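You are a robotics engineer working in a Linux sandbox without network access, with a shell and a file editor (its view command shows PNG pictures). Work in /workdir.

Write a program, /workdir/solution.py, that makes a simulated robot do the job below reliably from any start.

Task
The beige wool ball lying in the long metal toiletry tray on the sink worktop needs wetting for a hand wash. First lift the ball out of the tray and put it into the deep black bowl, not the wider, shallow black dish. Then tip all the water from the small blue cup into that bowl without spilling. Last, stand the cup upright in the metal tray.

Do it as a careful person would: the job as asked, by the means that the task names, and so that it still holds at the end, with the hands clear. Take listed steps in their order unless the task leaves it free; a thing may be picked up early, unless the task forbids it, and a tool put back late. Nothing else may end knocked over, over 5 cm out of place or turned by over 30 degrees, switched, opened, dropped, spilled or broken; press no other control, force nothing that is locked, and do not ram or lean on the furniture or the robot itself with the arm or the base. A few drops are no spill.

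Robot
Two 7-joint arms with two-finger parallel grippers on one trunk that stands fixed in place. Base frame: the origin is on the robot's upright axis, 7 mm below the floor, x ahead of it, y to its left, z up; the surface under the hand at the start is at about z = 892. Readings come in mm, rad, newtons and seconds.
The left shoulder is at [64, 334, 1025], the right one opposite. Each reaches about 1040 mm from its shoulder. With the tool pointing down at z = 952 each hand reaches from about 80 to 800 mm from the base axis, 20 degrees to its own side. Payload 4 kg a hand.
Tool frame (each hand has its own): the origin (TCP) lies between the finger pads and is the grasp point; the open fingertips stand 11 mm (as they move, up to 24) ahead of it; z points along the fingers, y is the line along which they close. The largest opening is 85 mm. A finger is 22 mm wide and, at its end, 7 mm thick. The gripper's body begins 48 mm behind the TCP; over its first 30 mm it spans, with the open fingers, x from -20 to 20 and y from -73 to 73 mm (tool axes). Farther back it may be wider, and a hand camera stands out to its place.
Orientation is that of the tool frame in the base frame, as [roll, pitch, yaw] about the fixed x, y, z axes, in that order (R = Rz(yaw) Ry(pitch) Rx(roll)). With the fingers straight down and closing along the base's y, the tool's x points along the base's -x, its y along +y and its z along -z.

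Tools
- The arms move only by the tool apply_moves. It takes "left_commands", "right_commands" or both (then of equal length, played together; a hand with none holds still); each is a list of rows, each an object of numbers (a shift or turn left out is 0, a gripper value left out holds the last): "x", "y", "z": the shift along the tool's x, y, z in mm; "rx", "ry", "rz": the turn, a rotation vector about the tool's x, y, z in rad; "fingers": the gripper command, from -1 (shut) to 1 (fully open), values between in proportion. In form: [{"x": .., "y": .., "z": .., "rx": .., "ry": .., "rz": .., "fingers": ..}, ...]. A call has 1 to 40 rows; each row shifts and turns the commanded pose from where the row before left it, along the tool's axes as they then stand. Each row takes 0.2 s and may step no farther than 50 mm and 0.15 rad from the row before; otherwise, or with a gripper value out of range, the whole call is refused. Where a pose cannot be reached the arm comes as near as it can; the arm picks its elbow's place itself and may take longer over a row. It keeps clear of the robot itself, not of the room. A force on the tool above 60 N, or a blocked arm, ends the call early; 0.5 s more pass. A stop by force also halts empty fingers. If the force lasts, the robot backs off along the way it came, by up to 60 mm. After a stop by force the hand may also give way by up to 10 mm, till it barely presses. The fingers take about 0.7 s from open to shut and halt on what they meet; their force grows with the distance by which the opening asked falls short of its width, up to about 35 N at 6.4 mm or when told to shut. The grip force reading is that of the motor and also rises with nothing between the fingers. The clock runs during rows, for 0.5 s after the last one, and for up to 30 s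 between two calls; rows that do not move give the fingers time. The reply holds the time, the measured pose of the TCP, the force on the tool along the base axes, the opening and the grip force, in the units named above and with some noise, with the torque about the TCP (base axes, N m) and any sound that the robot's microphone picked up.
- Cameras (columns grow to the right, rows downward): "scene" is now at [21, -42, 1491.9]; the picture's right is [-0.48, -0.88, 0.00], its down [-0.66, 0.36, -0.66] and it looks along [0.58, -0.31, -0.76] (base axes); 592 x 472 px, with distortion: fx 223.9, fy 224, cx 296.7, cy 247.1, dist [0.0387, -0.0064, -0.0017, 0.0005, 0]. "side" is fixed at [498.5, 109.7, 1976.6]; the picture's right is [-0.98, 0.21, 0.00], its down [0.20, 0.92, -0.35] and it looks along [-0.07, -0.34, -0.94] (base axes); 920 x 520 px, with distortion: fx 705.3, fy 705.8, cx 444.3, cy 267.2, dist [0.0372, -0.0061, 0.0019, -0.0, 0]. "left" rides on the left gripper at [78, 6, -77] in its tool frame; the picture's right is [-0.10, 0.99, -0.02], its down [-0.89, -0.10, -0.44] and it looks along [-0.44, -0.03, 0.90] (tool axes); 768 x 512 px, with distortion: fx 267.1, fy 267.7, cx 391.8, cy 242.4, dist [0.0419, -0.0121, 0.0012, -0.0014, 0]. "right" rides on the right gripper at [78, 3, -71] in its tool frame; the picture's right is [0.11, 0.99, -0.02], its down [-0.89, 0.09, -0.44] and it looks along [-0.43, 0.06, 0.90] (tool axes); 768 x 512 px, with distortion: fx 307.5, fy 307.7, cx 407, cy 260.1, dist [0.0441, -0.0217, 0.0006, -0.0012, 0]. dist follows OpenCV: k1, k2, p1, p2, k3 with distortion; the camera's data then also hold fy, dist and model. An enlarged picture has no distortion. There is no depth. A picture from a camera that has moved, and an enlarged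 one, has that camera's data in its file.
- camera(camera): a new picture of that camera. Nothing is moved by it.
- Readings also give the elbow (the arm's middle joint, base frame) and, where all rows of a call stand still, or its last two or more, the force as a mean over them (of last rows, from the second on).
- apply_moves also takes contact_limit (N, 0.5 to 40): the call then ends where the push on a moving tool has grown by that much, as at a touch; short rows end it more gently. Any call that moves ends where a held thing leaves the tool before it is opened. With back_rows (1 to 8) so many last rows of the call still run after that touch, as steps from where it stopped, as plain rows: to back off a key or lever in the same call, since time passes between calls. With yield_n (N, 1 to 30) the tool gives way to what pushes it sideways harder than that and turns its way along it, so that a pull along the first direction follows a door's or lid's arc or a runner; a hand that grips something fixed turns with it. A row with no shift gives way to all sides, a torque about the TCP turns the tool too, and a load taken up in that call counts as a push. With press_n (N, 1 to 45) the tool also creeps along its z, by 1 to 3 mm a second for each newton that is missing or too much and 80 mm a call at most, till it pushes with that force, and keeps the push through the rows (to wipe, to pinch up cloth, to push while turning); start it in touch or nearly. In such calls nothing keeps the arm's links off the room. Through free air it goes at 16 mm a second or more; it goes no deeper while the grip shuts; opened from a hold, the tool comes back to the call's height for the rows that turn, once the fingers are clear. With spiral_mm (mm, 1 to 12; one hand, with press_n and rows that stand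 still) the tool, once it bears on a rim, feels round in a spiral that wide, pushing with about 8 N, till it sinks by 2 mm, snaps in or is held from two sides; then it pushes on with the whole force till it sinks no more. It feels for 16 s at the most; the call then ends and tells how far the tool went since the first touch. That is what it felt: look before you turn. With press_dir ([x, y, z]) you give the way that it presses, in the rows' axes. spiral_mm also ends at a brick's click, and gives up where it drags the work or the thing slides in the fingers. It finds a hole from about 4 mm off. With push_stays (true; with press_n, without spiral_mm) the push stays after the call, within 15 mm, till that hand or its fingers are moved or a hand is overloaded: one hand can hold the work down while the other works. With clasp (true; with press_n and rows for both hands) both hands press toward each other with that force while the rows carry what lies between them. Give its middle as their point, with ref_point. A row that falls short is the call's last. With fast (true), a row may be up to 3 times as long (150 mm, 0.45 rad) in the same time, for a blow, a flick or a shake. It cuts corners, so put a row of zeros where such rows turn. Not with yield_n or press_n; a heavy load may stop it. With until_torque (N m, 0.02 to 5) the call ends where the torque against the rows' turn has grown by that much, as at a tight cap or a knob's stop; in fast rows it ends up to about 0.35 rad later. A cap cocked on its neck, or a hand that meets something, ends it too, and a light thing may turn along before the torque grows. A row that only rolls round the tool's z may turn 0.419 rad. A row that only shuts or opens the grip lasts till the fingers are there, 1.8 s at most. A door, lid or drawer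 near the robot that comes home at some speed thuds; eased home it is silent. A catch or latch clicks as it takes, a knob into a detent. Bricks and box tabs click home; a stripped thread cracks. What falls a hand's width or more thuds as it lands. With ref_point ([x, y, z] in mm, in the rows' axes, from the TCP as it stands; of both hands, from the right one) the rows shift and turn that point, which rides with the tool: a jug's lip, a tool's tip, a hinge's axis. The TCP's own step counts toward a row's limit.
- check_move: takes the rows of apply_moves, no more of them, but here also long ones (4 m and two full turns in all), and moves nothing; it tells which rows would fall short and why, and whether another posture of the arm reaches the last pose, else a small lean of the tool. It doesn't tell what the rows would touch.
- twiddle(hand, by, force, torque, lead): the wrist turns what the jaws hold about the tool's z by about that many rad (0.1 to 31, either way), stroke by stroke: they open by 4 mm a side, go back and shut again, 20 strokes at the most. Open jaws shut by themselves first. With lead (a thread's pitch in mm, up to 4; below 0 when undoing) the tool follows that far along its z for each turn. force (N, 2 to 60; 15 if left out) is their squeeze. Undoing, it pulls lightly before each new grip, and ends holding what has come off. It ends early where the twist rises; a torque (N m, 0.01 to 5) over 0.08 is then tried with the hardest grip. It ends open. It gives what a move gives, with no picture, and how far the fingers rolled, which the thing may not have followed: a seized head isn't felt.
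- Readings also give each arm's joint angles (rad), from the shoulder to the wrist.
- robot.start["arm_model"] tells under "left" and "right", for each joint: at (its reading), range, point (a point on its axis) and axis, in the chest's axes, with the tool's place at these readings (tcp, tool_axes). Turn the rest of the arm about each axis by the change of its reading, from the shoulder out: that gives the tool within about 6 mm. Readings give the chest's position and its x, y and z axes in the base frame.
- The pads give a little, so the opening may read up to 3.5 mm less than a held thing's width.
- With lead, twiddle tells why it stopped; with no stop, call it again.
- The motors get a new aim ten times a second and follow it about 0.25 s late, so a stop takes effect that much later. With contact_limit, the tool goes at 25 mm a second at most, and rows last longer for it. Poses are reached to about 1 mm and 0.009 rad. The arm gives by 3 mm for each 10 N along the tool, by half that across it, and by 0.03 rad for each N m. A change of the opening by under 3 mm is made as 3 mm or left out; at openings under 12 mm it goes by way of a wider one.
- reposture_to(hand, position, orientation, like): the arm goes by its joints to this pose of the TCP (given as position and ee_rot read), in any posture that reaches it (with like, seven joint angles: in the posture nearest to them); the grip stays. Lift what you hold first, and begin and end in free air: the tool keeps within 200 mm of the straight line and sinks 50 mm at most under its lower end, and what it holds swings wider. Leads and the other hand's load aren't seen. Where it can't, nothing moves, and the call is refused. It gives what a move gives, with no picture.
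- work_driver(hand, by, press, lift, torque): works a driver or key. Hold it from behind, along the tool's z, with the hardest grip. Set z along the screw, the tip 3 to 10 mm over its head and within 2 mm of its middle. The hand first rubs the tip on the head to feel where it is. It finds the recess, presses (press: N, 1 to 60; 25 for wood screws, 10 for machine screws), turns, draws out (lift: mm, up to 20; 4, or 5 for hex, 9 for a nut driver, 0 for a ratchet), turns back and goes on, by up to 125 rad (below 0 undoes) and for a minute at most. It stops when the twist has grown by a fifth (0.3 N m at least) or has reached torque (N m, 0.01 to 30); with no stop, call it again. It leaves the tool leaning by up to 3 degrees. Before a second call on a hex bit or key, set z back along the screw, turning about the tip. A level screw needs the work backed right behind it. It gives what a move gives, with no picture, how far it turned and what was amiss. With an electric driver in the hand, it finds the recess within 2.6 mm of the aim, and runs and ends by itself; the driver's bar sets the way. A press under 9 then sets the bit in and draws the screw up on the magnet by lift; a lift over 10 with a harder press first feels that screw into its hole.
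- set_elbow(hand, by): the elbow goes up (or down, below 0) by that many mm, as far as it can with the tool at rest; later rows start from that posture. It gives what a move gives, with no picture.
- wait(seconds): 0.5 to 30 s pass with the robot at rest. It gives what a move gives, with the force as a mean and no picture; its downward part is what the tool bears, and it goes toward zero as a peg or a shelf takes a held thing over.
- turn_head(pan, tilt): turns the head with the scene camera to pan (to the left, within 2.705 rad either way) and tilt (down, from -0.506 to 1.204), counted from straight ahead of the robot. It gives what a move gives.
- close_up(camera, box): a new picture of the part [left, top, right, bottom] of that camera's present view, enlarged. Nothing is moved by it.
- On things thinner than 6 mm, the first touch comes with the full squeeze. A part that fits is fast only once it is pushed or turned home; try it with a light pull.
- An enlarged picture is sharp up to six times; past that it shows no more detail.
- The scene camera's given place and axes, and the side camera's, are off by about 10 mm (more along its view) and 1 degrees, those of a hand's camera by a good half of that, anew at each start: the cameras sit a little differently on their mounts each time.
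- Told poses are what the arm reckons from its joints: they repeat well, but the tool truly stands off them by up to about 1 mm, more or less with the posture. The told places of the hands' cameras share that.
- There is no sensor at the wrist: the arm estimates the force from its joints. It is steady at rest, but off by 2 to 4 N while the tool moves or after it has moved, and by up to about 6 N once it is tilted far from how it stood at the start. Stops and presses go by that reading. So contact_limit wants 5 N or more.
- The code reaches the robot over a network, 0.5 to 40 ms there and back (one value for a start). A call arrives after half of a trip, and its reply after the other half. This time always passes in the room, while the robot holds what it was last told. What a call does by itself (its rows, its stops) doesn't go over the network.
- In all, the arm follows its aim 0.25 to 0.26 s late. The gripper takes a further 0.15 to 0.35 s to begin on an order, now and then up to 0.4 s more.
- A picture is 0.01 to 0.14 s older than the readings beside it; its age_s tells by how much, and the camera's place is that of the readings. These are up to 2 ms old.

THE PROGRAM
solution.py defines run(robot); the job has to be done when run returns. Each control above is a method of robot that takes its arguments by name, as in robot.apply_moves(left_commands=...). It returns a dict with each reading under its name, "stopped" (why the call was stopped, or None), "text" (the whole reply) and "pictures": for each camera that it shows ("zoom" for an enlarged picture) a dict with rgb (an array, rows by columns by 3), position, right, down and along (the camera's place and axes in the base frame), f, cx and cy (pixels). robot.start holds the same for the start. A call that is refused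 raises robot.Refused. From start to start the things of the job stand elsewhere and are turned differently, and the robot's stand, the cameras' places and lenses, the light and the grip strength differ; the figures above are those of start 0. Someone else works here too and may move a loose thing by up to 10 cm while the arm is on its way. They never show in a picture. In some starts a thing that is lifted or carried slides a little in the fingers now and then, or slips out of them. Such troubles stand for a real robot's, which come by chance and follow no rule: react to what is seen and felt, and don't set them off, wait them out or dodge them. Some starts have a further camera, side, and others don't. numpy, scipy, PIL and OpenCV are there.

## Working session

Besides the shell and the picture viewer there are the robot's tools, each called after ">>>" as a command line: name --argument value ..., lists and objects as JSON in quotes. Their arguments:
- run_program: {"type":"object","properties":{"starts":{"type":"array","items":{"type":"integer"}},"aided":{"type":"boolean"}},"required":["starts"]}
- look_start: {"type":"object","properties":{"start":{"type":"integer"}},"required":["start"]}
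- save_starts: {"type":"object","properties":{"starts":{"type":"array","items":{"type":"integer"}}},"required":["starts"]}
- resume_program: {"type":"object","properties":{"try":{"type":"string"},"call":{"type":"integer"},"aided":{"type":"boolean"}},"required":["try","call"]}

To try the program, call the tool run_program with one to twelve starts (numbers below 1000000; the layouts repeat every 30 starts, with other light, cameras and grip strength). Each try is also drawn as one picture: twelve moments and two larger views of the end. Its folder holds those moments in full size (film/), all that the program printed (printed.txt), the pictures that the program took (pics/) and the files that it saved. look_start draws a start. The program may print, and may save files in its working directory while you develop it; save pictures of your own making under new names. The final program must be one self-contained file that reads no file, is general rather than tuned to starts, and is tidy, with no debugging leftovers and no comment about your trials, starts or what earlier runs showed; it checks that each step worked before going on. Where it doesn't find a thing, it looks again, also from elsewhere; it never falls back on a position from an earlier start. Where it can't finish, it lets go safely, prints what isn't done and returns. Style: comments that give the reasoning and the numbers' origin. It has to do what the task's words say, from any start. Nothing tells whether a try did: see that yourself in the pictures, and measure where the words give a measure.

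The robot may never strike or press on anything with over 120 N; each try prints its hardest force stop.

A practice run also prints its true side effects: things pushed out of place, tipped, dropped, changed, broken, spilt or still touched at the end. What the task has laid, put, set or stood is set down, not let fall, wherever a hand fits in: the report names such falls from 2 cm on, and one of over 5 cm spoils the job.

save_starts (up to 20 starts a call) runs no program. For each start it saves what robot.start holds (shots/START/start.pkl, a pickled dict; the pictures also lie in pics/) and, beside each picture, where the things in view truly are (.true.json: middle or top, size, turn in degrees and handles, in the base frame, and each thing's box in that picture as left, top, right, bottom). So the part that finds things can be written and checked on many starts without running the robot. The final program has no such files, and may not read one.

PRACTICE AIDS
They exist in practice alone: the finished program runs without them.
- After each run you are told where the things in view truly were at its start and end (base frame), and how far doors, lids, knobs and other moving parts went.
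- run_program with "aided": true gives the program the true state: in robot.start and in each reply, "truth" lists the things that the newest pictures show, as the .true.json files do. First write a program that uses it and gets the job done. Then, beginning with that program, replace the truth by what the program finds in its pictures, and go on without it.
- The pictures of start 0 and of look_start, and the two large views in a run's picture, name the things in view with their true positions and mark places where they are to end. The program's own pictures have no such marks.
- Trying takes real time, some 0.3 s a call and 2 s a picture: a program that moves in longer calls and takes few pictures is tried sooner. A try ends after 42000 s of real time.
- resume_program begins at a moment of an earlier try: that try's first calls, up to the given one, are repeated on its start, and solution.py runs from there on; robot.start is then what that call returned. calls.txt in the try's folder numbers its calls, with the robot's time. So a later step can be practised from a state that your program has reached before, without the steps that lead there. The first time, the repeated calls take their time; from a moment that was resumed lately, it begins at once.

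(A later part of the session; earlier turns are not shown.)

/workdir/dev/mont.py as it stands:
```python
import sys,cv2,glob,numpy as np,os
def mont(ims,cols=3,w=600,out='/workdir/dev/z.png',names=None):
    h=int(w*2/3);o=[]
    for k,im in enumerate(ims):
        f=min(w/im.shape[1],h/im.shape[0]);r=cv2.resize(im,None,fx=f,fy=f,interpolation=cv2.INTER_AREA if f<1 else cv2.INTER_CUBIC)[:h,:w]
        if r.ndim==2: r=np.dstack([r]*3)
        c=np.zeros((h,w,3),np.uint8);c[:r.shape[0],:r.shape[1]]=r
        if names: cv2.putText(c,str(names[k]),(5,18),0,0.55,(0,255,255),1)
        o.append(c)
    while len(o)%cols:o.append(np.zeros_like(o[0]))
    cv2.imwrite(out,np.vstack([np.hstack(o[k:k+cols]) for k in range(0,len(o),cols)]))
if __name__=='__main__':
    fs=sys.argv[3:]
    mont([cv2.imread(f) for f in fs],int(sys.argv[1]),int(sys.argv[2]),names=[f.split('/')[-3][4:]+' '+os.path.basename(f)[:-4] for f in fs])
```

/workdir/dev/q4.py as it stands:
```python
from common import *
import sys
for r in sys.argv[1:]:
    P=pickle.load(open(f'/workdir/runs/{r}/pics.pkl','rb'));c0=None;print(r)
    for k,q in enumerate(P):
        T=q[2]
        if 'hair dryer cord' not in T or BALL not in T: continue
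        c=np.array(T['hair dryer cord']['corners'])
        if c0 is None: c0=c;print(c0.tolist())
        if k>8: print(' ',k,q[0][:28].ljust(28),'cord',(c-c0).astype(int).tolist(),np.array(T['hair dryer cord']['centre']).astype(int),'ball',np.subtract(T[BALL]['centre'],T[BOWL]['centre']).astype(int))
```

View /workdir/dev/z.png

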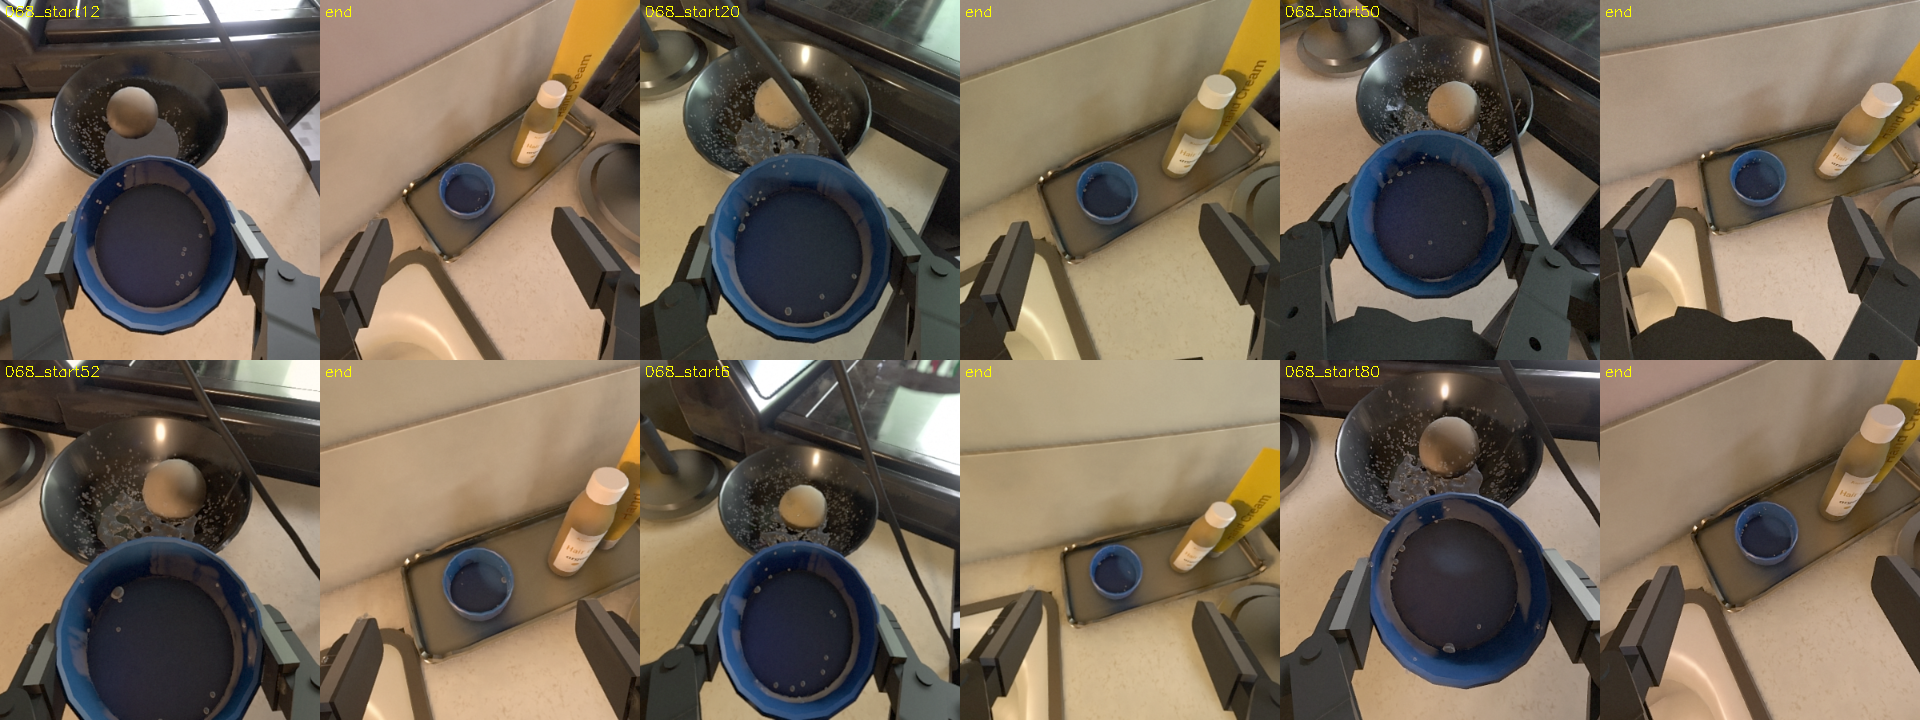

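```bash
cd /workdir/dev && cat build.sh && bash build.sh final && wc /workdir/solution.py && awk 'length>100' /workdir/solution.py; grep -n -i -E 'dev|debug|truth|INFO|pickle|open\(' /workdir/solution.py; diff -r src src_v6 && echo same; python3 q4.py 068_start20 | tail -20
```

```text
cd /workdir/dev/src
if [ "$1" = final ]; then cat a_motion.py b_sight.py c_things.py d_scene.py e_job.py | grep -v '#DEV' > /workdir/solution.py
else cat a_motion.py b_sight.py c_things.py d_scene.py e_job.py z_dev.py $@ > /workdir/solution.py; fi
python3 -m py_compile /workdir/solution.py; rm -rf /workdir/__pycache__
 1161  7499 56833 /workdir/solution.py
same
068_start20
[[673.0, -381.0, 1518.0], [673.0, -381.0, 1518.0], [224.0, -294.0, 922.0], [225.0, -301.0, 421.0]]
  9 move_ball.approach           cord [[0, 0, 0], [0, 0, 0], [0, 0, 0], [0, 0, 0]] [ 362 -321  999] ball [-50  81 107]
  10 move_ball.mind_bowl          cord [[0, 0, 0], [0, 0, 0], [0, 1, 0], [2, 0, 0]] [ 361 -325 1000] ball [ 4 15 60]
  11 move_ball                    cord [[-81, 73, 7], [-81, 73, 7], [-2, 39, 22], [7, 2, -28]] [ 319 -265  994] ball [ 17 -28  -4]
  12 pour.pick_up.approach        cord [[-106, 189, 6], [-106, 189, 6], [-73, 202, 94], [-52, 115, 50]] [ 251 -129 1055] ball [ 17 -28  -4]
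  13 pour.pick_up                 cord [[-460, 175, -1089], [-96, 191, -14], [353, 104, 582], [-61, 201, 550]] [ 276 -139 1012] ball [ 17 -28  -4]
  14 pour.pick_up                 cord [[-460, 153, -1113], [-95, 189, -17], [354, 102, 579], [-50, 183, 517]] [ 287 -153  990] ball [ 17 -28  -4]
  15 pour.pick_up.check_hold      cord [[-466, 163, -1092], [-110, 187, 15], [332, 106, 590], [-51, 183, 541]] [ 284 -150 1014] ball [ 17 -28  -4]
  16 pour.approach.check_hold     cord [[-439, 109, -1112], [-109, 182, 14], [332, 100, 589], [-8, 93, 519]] [ 300 -214 1007] ball [ 17 -28  -4]
  17 pour.approach                cord [[-438, 109, -1113], [-109, 182, 14], [332, 100, 589], [-6, 93, 519]] [ 301 -214 1007] ball [ 17 -28  -4]
  18 pour.mind_bowl               cord [[-442, 83, -1140], [-105, 164, 7], [344, 77, 603], [-14, 61, 484]] [ 319 -257  975] ball [ 17 -28  -4]
  19 pour.check_hold              cord [[-445, 49, -1146], [-104, 152, 6], [339, 69, 580], [-15, -10, 480]] [ 321 -286  969] ball [ 17 -28  -4]
  20 stand_cup.approach.check_hol cord [[-444, 49, -1146], [-104, 152, 6], [339, 69, 580], [-15, -10, 480]] [ 321 -286  969] ball [ 17 -28  -4]
  21 stand_cup.approach           cord [[-444, 49, -1146], [-104, 152, 6], [339, 69, 580], [-15, -10, 480]] [ 321 -286  969] ball [ 17 -28  -3]
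  22 stand_cup.check_hold         cord [[-444, 49, -1146], [-104, 152, 6], [339, 69, 580], [-15, -10, 480]] [ 321 -286  969] ball [ 17 -28  -4]
  23 stand_cup                    cord [[-444, 49, -1146], [-104, 152, 6], [339, 69, 580], [-15, -10, 480]] [ 321 -286  969] ball [ 17 -28  -4]
```

```bash
sed -n 1,420p /workdir/solution.py
```

```text
"""Wets the wool ball: ball into the deep bowl, the cup's water after it, the cup into the tray.

The head's camera shows where the worktop is. The hand on that side does the job, and its camera
does the rest of the seeing. Things are found by fitting their outlines to pictures from several
sides, and are looked for again just before the hand gets to them. Lengths are in mm in the work
frame (x about toward the wall, y to the left, z as in the base frame); angles are in degrees.
"""
import itertools
from collections import namedtuple
from contextlib import suppress

import cv2
import numpy as np
from scipy.ndimage import map_coordinates, maximum_filter
from scipy.spatial.transform import Rotation

UP = np.array([0.0, 0.0, 1.0])
SIDES = {"left": 1, "right": -1}
SHOULDER = np.array([64, 334, 1025])  # the left one; the working one has this x in the work frame
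CUP_SIDE = -210  # y of the middle of the worktop's part right of the sink, where the cup stands
OPEN = 85.0  # the largest opening of the fingers
FLOOR = 3.5  # the floors of tray and bowl lie so far above the worktop
STEP = 10.0  # between the places at which a thing is sought
MOVED = 120  # the reach of that search, since someone may move a thing by 10 cm
STANDING = (STEP, STEP, 0, 0, 5)  # the slack in x, y, z, size and heading of a known thing
BONUS = 0.15  # to the score of a thing where it is expected, since it may be partly hidden there
NEAR_REACHES = (32, 16, 8, 4, 3)  # pixels in which the held cup's edge is sought; 3 are 1 mm
LOOSE = 10.0  # so much wider than a thing the fingers open to let it go
CUP_TILT = 55  # flat enough to pour by rolling the wrist, steep enough to keep it off the worktop
CUP_SQUEEZE = 15.0  # well over the 6.4 mm for the full force and the 3.5 by which the pads give
GENTLE = 15  # mm a row (75 mm/s) with a full cup, so that the water doesn't slop
BRISK = 80  # mm a row once it is empty

Pose = namedtuple("Pose", "p R")  # a place, such as the TCP's, and the axes there as columns
SQUARE = Pose(np.zeros(3), np.eye(3))  # the robot's stand when the base frame is the work frame


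class Trouble(Exception):
    """A step did not work; the message says what was seen or felt."""


# ---------------------------------------------------------------- geometry

def norm(v):
    return np.linalg.norm(v, axis=-1)


def unit(v):
    v = np.asarray(v, float)
    return v / np.maximum(norm(v), 1e-9)[..., None]


def turn(rotation_vector):
    return Rotation.from_rotvec(rotation_vector).as_matrix()


def turn_of(matrix):
    return Rotation.from_matrix(matrix).as_rotvec()


def level(heading):
    """The level unit vector so many degrees to the left of straight ahead."""
    angle = np.radians(heading)
    return np.stack([np.cos(angle), np.sin(angle), np.zeros_like(angle)], -1)


def heading_of(v):
    return np.degrees(np.arctan2(v[1], v[0]))


def at_height(p, z):
    return np.array([p[0], p[1], z])


def aim(heading, tilt):
    """Tool axes with the fingers swung from straight down by `tilt` degrees toward `heading`.

    They close along a level line, and the hand's camera is on the upper side.
    """
    s, c = np.sin(np.radians(tilt)), np.cos(np.radians(tilt))
    x, z = c * level(heading) + s * UP, s * level(heading) - c * UP
    return np.column_stack([x, np.cross(z, x), z])


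def placed(frame, place, axes):
    """A pose that is told in another frame, such as the base's, as it lies in the work frame."""
    return Pose(frame.p + frame.R @ place, frame.R @ axes)


def shifted(pose, back=0.0, up=0.0):
    """The pose drawn back along its fingers and raised."""
    return Pose(pose.p - back * pose.R[:, 2] + up * UP, pose.R)


def between(a, b, share):
    return Pose(a.p + share * (b.p - a.p), a.R @ turn(share * turn_of(a.R.T @ b.R)))


def span(a, b):
    """The size of a move in mm; a turn counts with a row's limits, 50 mm to 0.15 rad."""
    return max(norm(b.p - a.p), norm(turn_of(a.R.T @ b.R)) * 50 / 0.15)


def off_line(points, corners):
    """Distance of points from the line that runs straight from corner to corner."""
    distances = []
    for start, way in zip(corners, np.diff(corners, axis=0)):
        share = np.clip((points - start) @ way / (way @ way), 0, 1)
        distances.append(norm(points - start - share[..., None] * way))
    return np.min(distances, 0)


# ---------------------------------------------------------------- the arm

# The open hand as spheres (x, y, z, radius) in the tool frame, from the gripper's data and from
# its outline as the other hand's camera shows it. On both sides: the fingertip's corners, pad,
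# knuckle, links, palm, the block under the base and the housing on the wrist. On the axis: base
# and wrist. Last, the hand's camera.
HAND = np.array(
    [(x, side * y, z, r) for side in (-1, 1) for x, y, z, r in (
        (-6, 46, 9, 7), (6, 46, 9, 7), (0, 46, -12, 12), (0, 59, -40, 14), (0, 59, -62, 13),
        (0, 57, -85, 13), (0, 30, -62, 20), (-45, 8, -96, 14), (-45, 8, -112, 14),
        (60, 28, -157, 21))]
    + [(0, 0, z, 40) for z in range(-125, -320, -38)] + [(82, 0, -96, 26)], float)


def hand_spheres(opening):
    """The hand's spheres with the fingers (all that is ahead of the palm) at this opening."""
    spheres = HAND.copy()
    spheres[:, 1] -= np.sign(HAND[:, 1]) * (HAND[:, 2] > -48) * (OPEN - opening) / 2
    return spheres


class Arm:
    """One arm: its kinematics, a chooser of safe paths, and checked moves."""

    def __init__(self, robot, hand, stand):
        self.robot, self.hand, self.stand, self.reply = robot, hand, stand, robot.start
        model = self.reply["arm_model"][hand]
        chest = placed(stand, self.reply["chest position"], np.transpose(self.reply["chest axes"]))
        self.q0 = np.array(model["at"])
        self.low, self.high = np.array(model["range"]).T
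        self.points = chest.p + model["point"] @ chest.R.T
        self.axes = unit(model["axis"] @ chest.R.T)
        self.tool = placed(chest, model["tcp"], np.transpose(model["tool_axes"]))

    def reading(self, name):
        return np.array(self.reply[f"{self.hand}_{name}"], float)

    @property
    def pose(self):
        return placed(self.stand, self.reading("position"),
                      Rotation.from_euler("xyz", self.reading("ee_rot")).as_matrix())

    @property
    def grips(self):
        return self.reading("finger_force") > 1  # empty fingers at rest read about 0.1 N

    def forward(self, q):
        """Tool poses, joint places and joint axes for rows of joint angles."""
        R, shift = np.tile(np.eye(3), (len(q), 1, 1)), np.zeros((len(q), 3))
        places, axes = [], []
        for point, axis, angle in zip(self.points, self.axes, (q - self.q0).T):
            places.append(R @ point + shift)
            axes.append(R @ axis)
            R = R @ turn(angle[:, None] * axis)
            shift = places[-1] - R @ point
        tool = Pose(R @ self.tool.p + shift, R @ self.tool.R)
        return tool, np.stack(places, 1), np.stack(axes, 1)

    def inverse(self, q, goal, rounds):
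        """Joint angles for the goal with the least change from q, which is how the arm moves."""
        lever = 300.0  # mm from wrist to TCP: makes shifts and turns comparable
        for _ in range(rounds):
            tool, places, axes = self.forward(q)
            miss = np.hstack([(goal.p - tool.p) / lever, turn_of(goal.R @ tool.R.swapaxes(1, 2))])
            J = np.concatenate([np.cross(axes, tool.p[:, None] - places) / lever, axes], 2)
            step = J @ np.linalg.solve(J.swapaxes(1, 2) @ J + 1e-4 * np.eye(6), miss[..., None])
            step = step[..., 0] / np.maximum(1, np.abs(step).max(1) / 0.3)
            q = np.clip(q + step, self.low, self.high)
        return q

    def rooms(self, q, obstacles, opening):
        """The gap between each obstacle and the arm with its hand, for rows of joint angles."""
        tool, places, _ = self.forward(q)
        hand, along = hand_spheres(opening), np.linspace(0, 1, 7)[:, None]
        spheres = np.hstack(
            [tool.p[:, None] + hand[:, :3] @ tool.R.swapaxes(1, 2)]
            + [places[:, [j]] * (1 - along) + places[:, [j + 2]] * along for j in (1, 3)])
        radii = np.r_[hand[:, 3], [50] * 2 * len(along)]  # the links are under 100 mm thick
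        return np.array([(distance(spheres) - radii).min(1) for distance, _ in obstacles])

    def rate(self, paths, obstacles, opening):
        """Cost of each path (equally many poses, from where the hand is); inf if it won't do.

        The arm is led along them in thought. Nearness to an obstacle or to a joint's end costs,
        and so does travel of the joints, which shoots up where the wrist is nearly straight.
        An obstacle is a pair: its distance from given points, and the room wanted round it.
        """
        q = np.tile(self.reading("joint angles"), (len(paths), 1))
        paths = [[self.pose] + list(path) for path in paths]
        room = self.rooms(q, obstacles, opening)
        least = np.minimum(0, room - 3)  # an arm that is too near already must be able to leave
        play, miss, travel = np.full(len(q), np.inf), np.zeros(len(q)), np.zeros(len(q))
        for k in range(1, len(paths[0])):
            a, b = (Pose(*map(np.array, zip(*(path[i] for path in paths)))) for i in (k - 1, k))
            swing = turn_of(a.R.swapaxes(1, 2) @ b.R)
            steps = int(max(span(path[k - 1], path[k]) for path in paths) / 25) + 1
            for share in np.arange(1, steps + 1) / steps:
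                goal = Pose(a.p + share * (b.p - a.p), a.R @ turn(share * swing))
                before, q = q, self.inverse(q, goal, 2)
                room = np.minimum(room, self.rooms(q, obstacles, opening))
                play = np.minimum(play, np.minimum(q - self.low, self.high - q).min(1))
                miss = np.maximum(miss, norm(self.forward(q)[0].p - goal.p))
                travel += norm(q - before)
        wanted = np.array([[wanted] for _, wanted in obstacles])
        cost = (16 * (np.maximum(0, 1 - room / wanted) ** 2).sum(0)
                + 8 * np.maximum(0, 1 - play / 0.25) ** 2 + 0.2 * travel)
        return np.where((miss < 3) & (room > least).all(0), cost, np.inf)

    def choose(self, options, obstacles, opening=OPEN):
        """The best path of options (extra cost, path)."""
        extra, paths = zip(*options)
        cost = self.rate(paths, obstacles, opening) + extra
        if not np.isfinite(cost.min()):
            raise Trouble("there is no clear way for the arm")
        return paths[int(np.argmin(cost))]

    def rows(self, rows, **options):
        self.reply = self.robot.apply_moves(**{f"{self.hand}_commands": rows}, **options)
        return self.reply["stopped"]

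    def follow(self, path, pace=40.0, touch=None):
        """Moves through the poses at up to `pace` mm a row, easing in and out.

        With `touch` (N) the move may end at a contact, and tells whether it did.
        """
        path = [self.pose] + list(path)
        marks = np.cumsum([0] + [span(a, b) + 1e-6 for a, b in zip(path, path[1:])])
        # The speed grows over the first three rows and fades over the last three.
        count = int(marks[-1] / pace) + 4
        speeds = np.minimum(np.minimum(np.arange(count), np.arange(count)[::-1]) + 0.5, 3)
        stations = np.interp(np.cumsum(speeds) / speeds.sum() * marks[-1], marks, range(len(path)))
        rows, last = [], path[0]
        for station in stations:
            k = min(int(station), len(path) - 2)
            pose = between(path[k], path[k + 1], station - k)
            step = np.r_[last.R.T @ (pose.p - last.p), turn_of(last.R.T @ pose.R)]
            rows.append(dict(zip(("x", "y", "z", "rx", "ry", "rz"), step.tolist())))
            last = pose
        options = {"contact_limit": touch} if touch else {"fast": pace > 50}
        for first in range(0, len(rows), 40):  # a call takes 40 rows at most
            stopped = self.rows(rows[first:first + 40], **options)
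            if stopped and touch:
                return True
            if stopped:
                raise Trouble(f"a move was stopped: {stopped}")
        if span(self.pose, path[-1]) > 15:
            raise Trouble("the arm fell short of its aim")
        return False

    def fingers(self, opening):
        """Drives the fingers to an opening in mm; the still row lets them settle."""
        # Nearly open is made fully open, since a later change by under 3 mm might be left out.
        command = 1.0 if opening > OPEN - 4 else float(2 * opening / OPEN - 1)
        self.rows([{"fingers": command}] * 2)

    def raise_elbow(self):
        """Moves of the hand let the elbow drift sideways; this puts it back on top."""
        self.reply = self.robot.set_elbow(hand=self.hand, by=300)

    def reposture(self, pose):
        """Goes to the pose by the joints, into the posture with elbow up and wrist bent down."""
        base, wrist = self.stand, pose.p - 300 * pose.R[:, 2]
        swing = np.radians(heading_of((wrist - self.points[1]) @ base.R))
        seed = np.array([[swing * np.sign(self.axes[0, 2]), 0.3, 0, 1.5, 0, 1.2, 0]])
        self.reply = self.robot.reposture_to(
            hand=self.hand, position=((pose.p - base.p) @ base.R).tolist(),
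            orientation=Rotation.from_matrix(base.R.T @ pose.R).as_euler("xyz").tolist(),
            like=self.inverse(seed, pose, 40)[0].tolist())
        if self.reply["stopped"]:
            raise Trouble(f"a move was stopped: {self.reply['stopped']}")


# ---------------------------------------------------------------- seeing

class View:
    """A picture, as maps in which each thing stands out from its ground.

    The maps are made of logarithms, so their steps don't depend on exposure or colour cast.
    `blind` lists spheres in the tool frame that block the view: the fingers and their load.
    """

    def __init__(self, picture, tool=None, mount=np.zeros(6), blind=(), stand=SQUARE):
        self.tool, self.mount = tool, mount
        self.told = placed(stand, picture["position"],
                           np.column_stack([picture[axis] for axis in ("right", "down", "along")]))
        self.focal = np.array([picture["f"], picture.get("fy", picture["f"])])
        self.middle = np.array([picture["cx"], picture["cy"]])
        self.lens = np.array(picture.get("dist", np.zeros(5)))
        # Adding 12 grey levels keeps the grain of black things small.
        logs = np.log(cv2.GaussianBlur(picture["rgb"].astype(np.float32), (0, 0), 1.0) + 12)
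        self.whole = logs.mean(2)
        for *centre, radius in blind:
            edge = self.project(horizon(tool.p + tool.R @ centre, radius, self.eye.p, 24))
            cv2.fillConvexPoly(logs, np.int32(edge[np.isfinite(edge[:, 0])]), (np.nan,) * 3)
        light, warm = logs.mean(2), logs[..., 0] - logs[..., 2]
        # Most of what is bright is the cream of worktop and sink. The ball is up to 0.3 warmer
        # than that, the yellow toiletries far more, so warmth beyond 0.3 counts against beige.
        warm -= np.median(warm[light > np.nanmedian(light)])
        beige = light + np.minimum(warm, 0.9 - 2 * warm)
        self.maps = {"dark": -light, "blue": -warm, "beige": beige}

    @property
    def eye(self):
        """Where the camera truly is: the told place, shifted and turned by its mount's error."""
        return Pose(self.told.p + self.told.R @ self.mount[:3], self.told.R @ turn(self.mount[3:]))

    def project(self, points):
        """Pixels of points, by OpenCV's lens model; NaN for those beside or behind the camera."""
        eye = self.eye
        x, y, z = np.moveaxis((points - eye.p) @ eye.R, -1, 0)
        z = np.where(z > 0.45 * np.hypot(x, y), z, np.nan)
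        x, y = x / z, y / z
        k1, k2, p1, p2, k3 = self.lens
        r = x * x + y * y
        stretch = 1 + r * (k1 + r * (k2 + r * k3)) + 2 * (p1 * y + p2 * x)
        return np.stack([x * stretch + p2 * r, y * stretch + p1 * r], -1) * self.focal + self.middle


def circle(count):
    return level(np.arange(count) * 360 / count)


def horizon(centre, radius, eye, count):
    """The outline of spheres as seen from the eye, anticlockwise."""
    radius = np.asarray(radius)[..., None]
    toward, share = unit(eye - centre), np.minimum(radius / norm(eye - centre)[..., None], 1)
    across = unit(np.cross(toward, (1, 0, 0))) * radius * np.sqrt(1 - share ** 2)
    axes = np.stack([across, np.cross(toward, across)], -2)
    return (centre + radius * share * toward)[..., None, :] + circle(count)[:, :2] @ axes


def read(image, pixels):
    """The map's values at these pixels; NaN where it shows nothing."""
    places = np.nan_to_num([pixels[..., 1], pixels[..., 0]], nan=-9)
    return map_coordinates(image, places, order=1, cval=np.nan)


def outward(pixels):
    """The normals of an outline that runs anticlockwise in the picture."""
    return unit(np.gradient(pixels, axis=-2))[..., ::-1] * (-1, 1)


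def fall(image, pixels, reach, shift=0):
    """By how much the map falls outward across outlines (moved out by `shift`) within a reach."""
    normals = outward(pixels)
    return (read(image, pixels + (shift - reach) * normals)
            - read(image, pixels + (shift + reach) * normals))


def fit(outlines, start, slack, reaches=(8, 5, 3, 2)):
    """Changes numbers till the outlines that they give lie on edges of the pictures.

    outlines(numbers) lists (map, pixels, full contrast); slack is how far each number may be
    off. Each round seeks the steepest fall of the map across the outline, within a reach in
    pixels; faint edges and those that disagree with the rest count little.
    """
    def traced(change):
        return np.vstack([pixels for _, pixels, _ in outlines(start + slack * change)])

    change, units = np.zeros(len(start)), np.eye(len(start))
    for reach in reaches:
        ticks = np.linspace(-reach, reach, 21)
        gaps, trust, normals = [], [], []
        for image, pixels, full in outlines(start + slack * change):
            normals.append(outward(pixels))
            falls = fall(image, pixels, 1.5, ticks[:, None, None])
            gaps.append(ticks[falls.argmax(0)])
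            trust.append(np.clip(2 * np.nan_to_num(falls.max(0)) / full, 0, 1) ** 2)
        gaps, trust, normals = map(np.concatenate, (gaps, trust, normals))
        nudged = np.array([traced(change + 0.01 * one) for one in units])
        slopes = np.nan_to_num(((nudged - traced(change)) * normals).sum(2) / 0.01)
        step = np.zeros(len(start))
        for spread in np.linspace(1, 0.25, 8) * reach:
            weighed = slopes * trust / (1 + ((gaps - step @ slopes) / spread) ** 2)
            step = np.linalg.solve(weighed @ slopes.T + units, weighed @ gaps - change)
        change += step
    return start + slack * change


def grid(*axes):
    """All combinations of the axes' values, one in each row."""
    return np.stack(np.meshgrid(*axes, indexing="ij"), -1).reshape(-1, len(axes))


def around(middle, reach):
    return middle + np.arange(-reach, reach + 1, STEP)


# ---------------------------------------------------------------- the things

class Thing:
    """A thing of the job, known by its outline, with the views that show it where it now is.

    Its numbers are x, y and z of its foot and its size; its other measures are given as shares of
    that size. A kind of thing names the MAP on which it is higher than its ground, the step that
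    counts as FULL contrast there, and the score above which it is CLEAR: about midway between
    those of the thing itself and of look-alikes.
    """

    RAISED = 0.0  # of its foot above the worktop

    def __init__(self, numbers, views):
        self.numbers, self.views = numbers, list(views)

    @property
    def foot(self):
        return self.numbers[:3].copy()
```

```bash
cd /workdir/dev; cat q4.py; cat q6.py; ls ../runs | tail -8; cat ../runs/068_start20/printed.txt | head -30; ls ../runs/068_start20
```

```text
from common import *
import sys
for r in sys.argv[1:]:
    P=pickle.load(open(f'/workdir/runs/{r}/pics.pkl','rb'));c0=None;print(r)
    for k,q in enumerate(P):
        T=q[2]
        if 'hair dryer cord' not in T or BALL not in T: continue
        c=np.array(T['hair dryer cord']['corners'])
        if c0 is None: c0=c;print(c0.tolist())
        if k>8: print(' ',k,q[0][:28].ljust(28),'cord',(c-c0).astype(int).tolist(),np.array(T['hair dryer cord']['centre']).astype(int),'ball',np.subtract(T[BALL]['centre'],T[BOWL]['centre']).astype(int))
from common import *
from mont import mont
import sys
ims=[];names=[]
for d in sorted(sum((glob.glob(f'/workdir/runs/{a}*') for a in sys.argv[1:]),[])):
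    P=pickle.load(open(d+'/pics.pkl','rb'));C=[np.array(q[2]['hair dryer cord']['corners']) for q in P if 'hair dryer cord' in q[2]]
    L=open(d+'/log.txt').read().split('\n');t=[float(l.split()[1]) for l in open(d+'/calls.txt') if 'apply_moves' in l]
    print(d[14:],'cord',C and int(max(np.linalg.norm(c-C[0],axis=1).max() for c in C)),[l.split('beside')[1].split('span')[0] for l in L if 'drop' in l][-1],[l.split('room')[1] for l in L if 'plan' in l][-3][:48],[l.split('bare')[1] for l in L if 'bare' in l][-4:-2],np.diff(t[-8:]).round(1))
    q=[q for q in P if q[0]=='pour.check_hold'][-1];ims.append(show(cv2.imdecode(q[1]['rgb'],1))[60:,200:600]);names.append(d[14:])
    ims.append(show(cv2.imdecode(P[-1][1]['rgb'],1))[60:,200:600]);names.append('end')
o=[cv2.putText(cv2.resize(i,(320,360)),n,(4,16),0,.5,(0,255,255)) for i,n in zip(ims,names)]
while len(o)%6:o.append(0*o[0])
cv2.imwrite('z.png',np.vstack([np.hstack(o[k:k+6]) for k in range(0,len(o),6)]))
067_start638
067_start88
068_start12
068_start20
068_start50
068_start52
068_start6
068_start80
All steps are done.
calls.txt
film
film.png
log.txt
pics
pics.pkl
printed.txt
solution.py
```

```bash
sed -n 420,800p /workdir/solution.py
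```

```text
    @property
    def size(self):
        return self.numbers[3]

    @property
    def height(self):
        return self.HEIGHT * self.size

    @property
    def centre(self):
        return self.foot + self.height / 2 * UP

    @property
    def score(self):
        return self.scores(self.numbers[None], self.views)[0]

    def checked(self, bonus=0.0):
        if self.score + bonus < self.CLEAR:
            raise Trouble(f"the {self.NAME} is not to be seen")
        return self

    @classmethod
    def trace(cls, numbers, view, count=64):
        return view.maps[cls.MAP], view.project(cls.outline(numbers, view.eye.p, count)), cls.FULL

    @classmethod
    def edges(cls, candidates, view, blur):
        """The contrast at each point of the candidates' outlines, if they may be `blur` mm off."""
        image, pixels, _ = cls.trace(candidates, view, 24 if blur else 64)
        reach = 2 + blur * view.focal[0] / norm(candidates[:, :3] - view.eye.p)
        return fall(image, pixels, reach[:, None, None])

    @classmethod
    def scores(cls, candidates, views, blur=0):
        """The share of each candidate's outline that shows; a few hidden parts don't count."""
        edges = np.hstack([cls.edges(candidates, view, blur) for view in views])
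        count = np.maximum(np.isfinite(edges).sum(1), 0.7 * edges.shape[1] / np.sqrt(len(views)))
        return np.nansum(np.clip(edges / cls.FULL, 0, 1), 1) / count

    @classmethod
    def fitted(cls, views, start, slack, **options):
        return cls(fit(lambda numbers: [cls.trace(numbers, view) for view in views],
                       start, slack[:len(start)], **options), views)

    @classmethod
    def find(cls, views, candidates, slack):
        """Fits the five most promising candidates to the views, and gives the best."""
        scores = np.concatenate([cls.scores(candidates[first:first + 5000], views, STEP / 2)
                                 for first in range(0, len(candidates), 5000)])
        fits = []
        for _ in range(5):
            start = candidates[scores.argmax()]
            scores[norm(candidates[:, :2] - start[:2]) < 1.5 * STEP] = -1
            fits.append(cls.fitted(views, start, slack))
        return max(fits, key=lambda thing: thing.score)


class Cup(Thing):
    """Its size is the rim's radius; about 68 mm across at the rim, 64 at the base and 30 high."""

    NAME, MAP, FULL, CLEAR = "cup", "blue", 0.5, 0.55
    HEIGHT, BASE = 0.89, 0.94

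    @classmethod
    def outline(cls, numbers, eye, count):
        foot, size, out = numbers[..., None, :3], numbers[..., None, 3:], circle(count)
        rim, base = foot + size * (out + cls.HEIGHT * UP), foot + size * cls.BASE * out
        facing = ((eye - rim) * (cls.HEIGHT * out - (1 - cls.BASE) * UP)).sum(-1) > 0
        return np.where(facing[..., None], base, rim)  # the wall shows where it faces the eye

    def bareness(self, view):
        """Water looks grey, the bare floor deep blue and darker: this is then some 0.7 higher."""
        def ring(name, share):
            points = self.foot + share * (self.size * circle(48) + self.height * UP)
            return np.nanmedian(read(view.maps[name], view.project(points)))

        return ring("blue", 0.45) + ring("dark", 0.45) - ring("dark", 0.94)


class Bowl(Thing):
    """Its size is the rim's radius; about 180 mm across and 83 high, unlike the shallow dish.

    The outline is the rim alone, since the glossy outside mirrors the bright worktop.
    """

    NAME, MAP, FULL, CLEAR = "bowl", "dark", 0.6, 0.35
    HEIGHT = 0.92
    # The inside from the middle to the rim's outer edge: radius and height.
    PROFILE = np.array(
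        [(0, 0.05), (0.5, 0.05), (0.72, 0.2), (0.87, 0.5), (0.97, HEIGHT), (1.03, HEIGHT)])

    @classmethod
    def outline(cls, numbers, eye, count):
        return numbers[..., None, :3] + numbers[..., None, 3:] * (circle(count) + cls.HEIGHT * UP)

    @property
    def mouth(self):
        return self.foot + self.height * UP

    def distance(self, points):
        offsets = points - self.foot
        section = np.stack([norm(offsets[..., :2]), offsets[..., 2]], -1)
        return off_line(section, self.size * self.PROFILE)

    def holds(self, thing):
        return norm((thing.foot - self.foot)[:2]) < 0.7 * self.size


class Ball(Thing):
    """Its size is its radius; it is about as wide as the cup, and a little flat where it lies."""

    NAME, MAP, FULL, CLEAR = "ball", "beige", 0.2, 0.5
    HEIGHT, RAISED = 1.94, FLOOR

    @classmethod
    def outline(cls, numbers, eye, count):
        centre = numbers[..., :3] + cls.HEIGHT / 2 * numbers[..., 3:] * UP
        return horizon(centre, numbers[..., 3], eye, count)

    @classmethod
    def edges(cls, candidates, view, blur):
        """On the bare worktop its edge is faint, but it is sharp, and the wool inside is even."""
        if blur:
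            return super().edges(candidates, view, blur)
        image, pixels, _ = cls.trace(candidates, view)
        return 3 * (fall(image, pixels, 2) - np.abs(fall(image, pixels, 2, -4)))


class Tray(Thing):
    """Its size is its length; about 275 by 106 mm, with the rim's edge 20 above the worktop.

    It lies along the wall. Toiletries stand in its right half; a fifth number is the heading
    toward the left, free end.
    """

    NAME, MAP, FULL, CLEAR = "tray", "dark", 0.5, 0.5
    WIDTH, HEIGHT = 0.387, 0.075

    @classmethod
    def outline(cls, numbers, eye, count):
        """The rim round the free part, with less of the front, which mirrors the worktop."""
        corners = np.array([(-0.4, -1), (1, -1), (1, 1), (0.2, 1)]) * (0.5, cls.WIDTH / 2)
        shares = (np.arange(count)[:, None] + 0.5) * 3 / count
        along, across = (np.interp(shares, range(4), values) for values in corners.T)
        foot, size, heading = numbers[..., None, :3], numbers[..., None, 3:4], numbers[..., 4:]
        rim = along * level(heading) + across * level(heading + 90) + cls.HEIGHT * UP
        return foot + size * rim

    @classmethod
    def edges(cls, candidates, view, blur):
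        """Its polished rim is both dark and bright, so the contrast is always taken well apart.

        The long sides alone would fit anywhere along it, so they count only with the free end.
        """
        edges = super().edges(candidates, view, STEP / 2)
        free_end = np.nan_to_num(np.split(edges, 3, axis=1)[1])
        return np.minimum(edges, 2 * np.median(free_end, 1, keepdims=True))

    @property
    def axes(self):
        """Toward the free end and away from the wall, as columns."""
        return level(self.numbers[4] + np.array([0, 90])).T

    def holds(self, cup):
        room = self.size / 2 * np.array([1, self.WIDTH]) - cup.BASE * cup.size
        return all(np.abs((cup.foot - self.foot) @ self.axes) < room)


# ---------------------------------------------------------------- the scene

def find_stand(view):
    """From the head's view: the working and the idle hand, and the base in the work frame."""
    # Seen from here the washer's panel and the laundry basket are bluish too, but they are bright.
    blue, dark = view.maps["blue"], view.maps["dark"]
    view.maps["blue"] = np.minimum(blue, dark - np.percentile(dark, 25))
    places = grid(around(450, 450), around(0, 900), range(840, 1030, 45))
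    places = places[norm(places[:, :2]) < 900]  # within the arms' reach
    cups = np.c_[places, places[:, 2] / 27]  # the cup is in scale with the worktop's height
    cup = Cup.find([view], cups, (STEP, STEP, 20, 0)).checked(-BONUS).foot

    def squareness(heading):
        """In a plan of the worktop, its edges and the sink's add up if they run along the axes."""
        line = np.arange(-250, 500, 4)
        points = cup + grid(line, line) @ level(heading + np.array([0, 90]))
        plan = read(view.whole, view.project(points)).reshape(len(line), -1)
        steps = np.clip([np.diff(plan), np.diff(plan.T)], -0.15, 0.15)
        return norm(np.nansum(steps, 1)).prod()

    # The robot stands before the sink, so it sees the cup to the right of straight to the wall.
    heading = max(heading_of(cup) + np.arange(-20, 70, 2), key=squareness)
    hands = ("left", "right") if cup[1] > 0 else ("right", "left")
    if abs(heading) < 15 and abs(cup[1] - CUP_SIDE) < 160:  # the lookouts allow for that much
        return hands, SQUARE
    axes = turn(-np.radians(heading) * UP)
    shoulder = axes @ (SHOULDER * (1, SIDES[hands[0]], 1))
    return hands, Pose(np.array([SHOULDER[0] - shoulder[0], CUP_SIDE - axes[1] @ cup, 0]), axes)


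def fingertips():
    """The outlines of the open pads in the tool frame, where the camera sees past them.

    From the gripper's data: 22 mm wide, 11 ahead of the TCP; the upper corner is chamfered.
    """
    corners = np.array([(-11, 0, -20), (-11, 0, 11), (8.3, 0, 11), (8.3, 6, 11)]) + (0, OPEN / 2, 0)
    line = np.vstack([np.linspace(a, b, count, endpoint=False)
                      for a, b, count in zip(corners, corners[1:], (24, 16, 12))])
    return np.array([line * (1, -1, 1), line[::-1]])


def cord_on_left(view):
    """Whether the cord passes left of a hand that points down, its camera toward the robot.

    It then crosses the picture's upper right quarter as a line that is 1.4 darker than its
    ground; the sink's rim there is 0.8 darker at most.
    """
    column, row = view.middle.astype(int)
    lines = cv2.morphologyEx(view.whole, cv2.MORPH_BLACKHAT, np.ones((1, 45)))
    return np.median(lines[:row, column:].max(1)) > 1.1


class Scene:
    """What the hand's camera has shown of the worktop and the things on it."""

    def __init__(self):
        self.mount = np.zeros(6)  # the camera's shift and turn on its bracket; all views share it
        self.fingers = self.top = self.cup = self.bowl = self.ball = self.tray = self.cord = None
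        self.earlier = []  # things as seen before they were moved: they still tell of the worktop

    def take_in(self, views):
        """Finds everything in views past the open hand from several sides."""
        self.find_fingers(views)
        # Only the cup is blue, so it is sought everywhere right of the sink and at all heights
        # of a worktop. It tells the others' level and, roughly, their sizes.
        places = np.arange(150, 1050, STEP), np.arange(-550, 100, STEP)
        cups = grid(*places, np.arange(810, 1050, 15), 35)
        self.cup = Cup.find(views, cups, (STEP, STEP, 20, 3)).checked()
        self.top, size = self.cup.numbers[2:]
        bowls = grid(*places, self.top, size * np.array([2.5, 2.66, 2.8]))
        self.bowl = Bowl.find(views, bowls, (STEP, STEP, 3, 6)).checked()
        balls = grid(*places, self.top + FLOOR, size)
        self.ball = Ball.find(views, balls, (STEP, STEP, 5, 2)).checked()
        self.adjust()
        # The ball lies in the tray's free half, and the last view is the one that faces it.
        (x, y, _), length = self.ball.foot, 8.17 * self.cup.size
        trays = grid(around(x, 50), around(y - length / 4, 60), self.top, length, range(65, 116, 5))
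        self.tray = Tray.find(views[-1:], trays, STANDING).checked()
        self.cord = self.find_cord(views)

    def find_fingers(self, views):
        """The fingers show how far the camera is off its told place: by up to some 20 mm."""
        view = views[0]
        dark = -np.max([view.whole for view in views], 0)  # only they are dark in every view
        tips = view.tool.p + fingertips() @ view.tool.R.T
        self.mount[:] = 0
        shifts = grid(np.arange(-12, 13, 1.5), np.arange(-12, 13, 1.5), np.arange(-27, 28, 3))
        pixels = view.project(tips - (shifts @ view.told.R.T)[:, None, None])
        contrast = np.minimum(np.nan_to_num(fall(dark, pixels, 3)), 0.8).mean(2)
        best = contrast.sum(1).argmax()
        if contrast[best].min() < 0.35:  # half of what a finger has against the worktop
            raise Trouble("the fingers don't stand out in the pictures")
        self.mount[:3] = shifts[best]
        self.fingers = lambda: [(dark, pixels, 0.5) for pixels in view.project(tips)]

    def find_cord(self, views):
        """Points of the hair dryer's cord, which rises from the worktop's front right corner.

        It is the sagging line that is thin and dark in all views, sought coarsely and then ever
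        more finely round the best ones. Its numbers are its x and y at 200 mm above the worktop,
        their change over the next 200 mm, and its bend.
        """
        def points(lines, heights):
            powers = (heights[:, None] / 200 - 1) ** np.arange(3)
            places = powers @ lines.reshape(-1, 3, 2) @ np.eye(2, 3)
            return places + (self.top + heights[:, None]) * UP

        thin = [np.minimum(cv2.morphologyEx(view.whole, cv2.MORPH_BLACKHAT, np.ones((13, 13))), 0.5)
                * np.isfinite(view.maps["dark"]) for view in views]
        lines = grid(range(300, 680, 12), range(-520, -160, 12), range(140, 200, 12),
                     range(-80, 10, 12), -18, 0)
        for blur, step in ((7, 4), (3, 2), (3, 2), (1, 1), (1, 0)):  # in pixels and in mm
            along = points(lines, np.linspace(30, 400, 24))
            scores = sum(np.nansum(read(maximum_filter(image, blur), view.project(along)), 1)
                         for image, view in zip(thin, views))
            best = lines[np.argsort(-scores)[:50]]
            lines = (best[:, None] + step * grid(*[(-1, 0, 1)] * 5, 0)).reshape(-1, 6)
        return points(best, np.linspace(0, 500, 6))[0]

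    def adjust(self):
        """Fits the camera's mount, the worktop's height and the round things to all views."""
        things = self.earlier + [self.cup, self.bowl, self.ball]

        def outlines(numbers):
            self.mount[:], self.top = numbers[:6], numbers[6]
            traces = self.fingers()
            for thing, (x, y, size) in zip(things, numbers[7:].reshape(-1, 3)):
                thing.numbers = np.array([x, y, self.top + thing.RAISED, size])
                traces += [thing.trace(thing.numbers, view) for view in thing.views]
            return traces

        start = np.hstack([self.mount, self.top] + [thing.numbers[[0, 1, 3]] for thing in things])
        slack = [4, 4, 4, 0.008, 0.008, 0.008, 10] + [5, 5, 2] * len(things)
        outlines(fit(outlines, start, slack, (5, 3, 2, 2)))

    def displace(self, thing, foot):
        """Notes that a thing is no longer where its views show it."""
        if thing.views and thing is not self.tray:
            self.earlier.append(type(thing)(thing.numbers, thing.views))
        thing.numbers, thing.views = np.r_[foot, thing.numbers[3:]], []

    def seek(self, thing, views, reach=MOVED):
        """The best fit of a standing thing: at its last place, unless another is far better."""
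        (x, y, _, *shape), z = thing.numbers, self.top + thing.RAISED
        stayed = thing.fitted(views, np.array([x, y, z, *shape]), STANDING)
        moved = thing.find(views, grid(around(x, reach), around(y, reach), z, *shape), STANDING)
        return moved.checked() if moved.score > stayed.score + BONUS else stayed

    def track(self, thing, views, reach=MOVED):
        """Finds a standing thing anew, and fits it to all views that show it where it now is."""
        found = self.seek(thing, views, reach).checked(BONUS)
        if norm(found.foot - thing.foot) > 6:  # more than two sightings of it differ
            self.displace(thing, found.foot)
        thing.views += views
        thing.numbers = thing.fitted(thing.views, found.numbers, STANDING).numbers


# ---------------------------------------------------------------- the ways
# A way is a list of poses with a cost of its own. It begins at a stop from which the camera sees
# the thing that it leads to. Arm.choose takes the one that best keeps off the obstacles.

def own_body(stand):
    """The robot's trunk and head as obstacles, with the room wanted round each."""
    column = stand.p + np.array([(-60, 0, 700), (-60, 0, 1450)]) @ stand.R.T
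    return [(lambda points: off_line(points, column) - 40, 60),
            (lambda points: norm(points - stand.p - 1500 * UP) - 80, 40)]


def obstacles(scene, *things):
    """What else the arm must keep off, these small things included, with the room wanted."""
    tray = scene.tray

    def toiletries(points):
        """The tray's right half, and the hair dryer's stand up to 190 mm in front of it."""
        return norm(np.maximum(0, (points - tray.foot) @ tray.axes - (-10, 190)))

    def wall(points):
        return (points - tray.foot) @ tray.axes[:, 1] + tray.WIDTH * tray.size / 2 + 15

    def cord(points):
        """It may hang right over the bowl. It gives to a brush, but must not get round a part."""
        return off_line(points, scene.cord) + 18  # a little less than the radius of such a part

    return ([(scene.bowl.distance, 8), (toiletries, 25), (wall, 15), (cord, 48)]
            + [(lambda points, it=thing: norm(points - it.centre) - it.size, 25)
               for thing in things])


def route(start, stop):
    """To a stop: up first, then across on the side of the sink, where nothing stands."""
    middle, (_, y, z) = between(start, stop, 0.5), np.maximum(start.p, stop.p)
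    return [Pose(at_height(start.p, z), start.R), Pose(np.array([middle.p[0], y, z]), middle.R)]


def ways_to_ball(scene):
    """From the front, since the wall and the hair dryer leave no room straight above the tray."""
    for heading, tilt in itertools.product(range(-90, 21, 10), range(30, 66, 5)):
        grasp = Pose(scene.ball.centre + 2 * UP, aim(heading, tilt))
        yield ((tilt - 40) / 30) ** 2, [shifted(grasp, 70, 70), shifted(grasp, 50, 15), grasp]


def ways_into_bowl(scene):
    """Steeply, to fit in, and to the edge of the flat floor, which leaves room for the cup."""
    bowl, radius = scene.bowl, scene.ball.size
    for heading, tilt, side, roll in itertools.product(
            range(-120, -14, 15), (22, 30, 36), (-60, -30, 0, 30), (0, 20, 40)):
        # A roll takes the camera toward the wall, where the cord hangs higher.
        ahead, rolled = level(heading), turn(-np.radians(roll) * UP)
        R = aim(heading, tilt) @ rolled
        # The fingers advance as they shut, so the ball's middle lies 7 mm ahead of the TCP.
        spot = bowl.foot + 0.33 * bowl.size * level(heading + side)
        down = Pose(spot + (FLOOR + radius + 2) * UP - 7 * R[:, 2], R)
```

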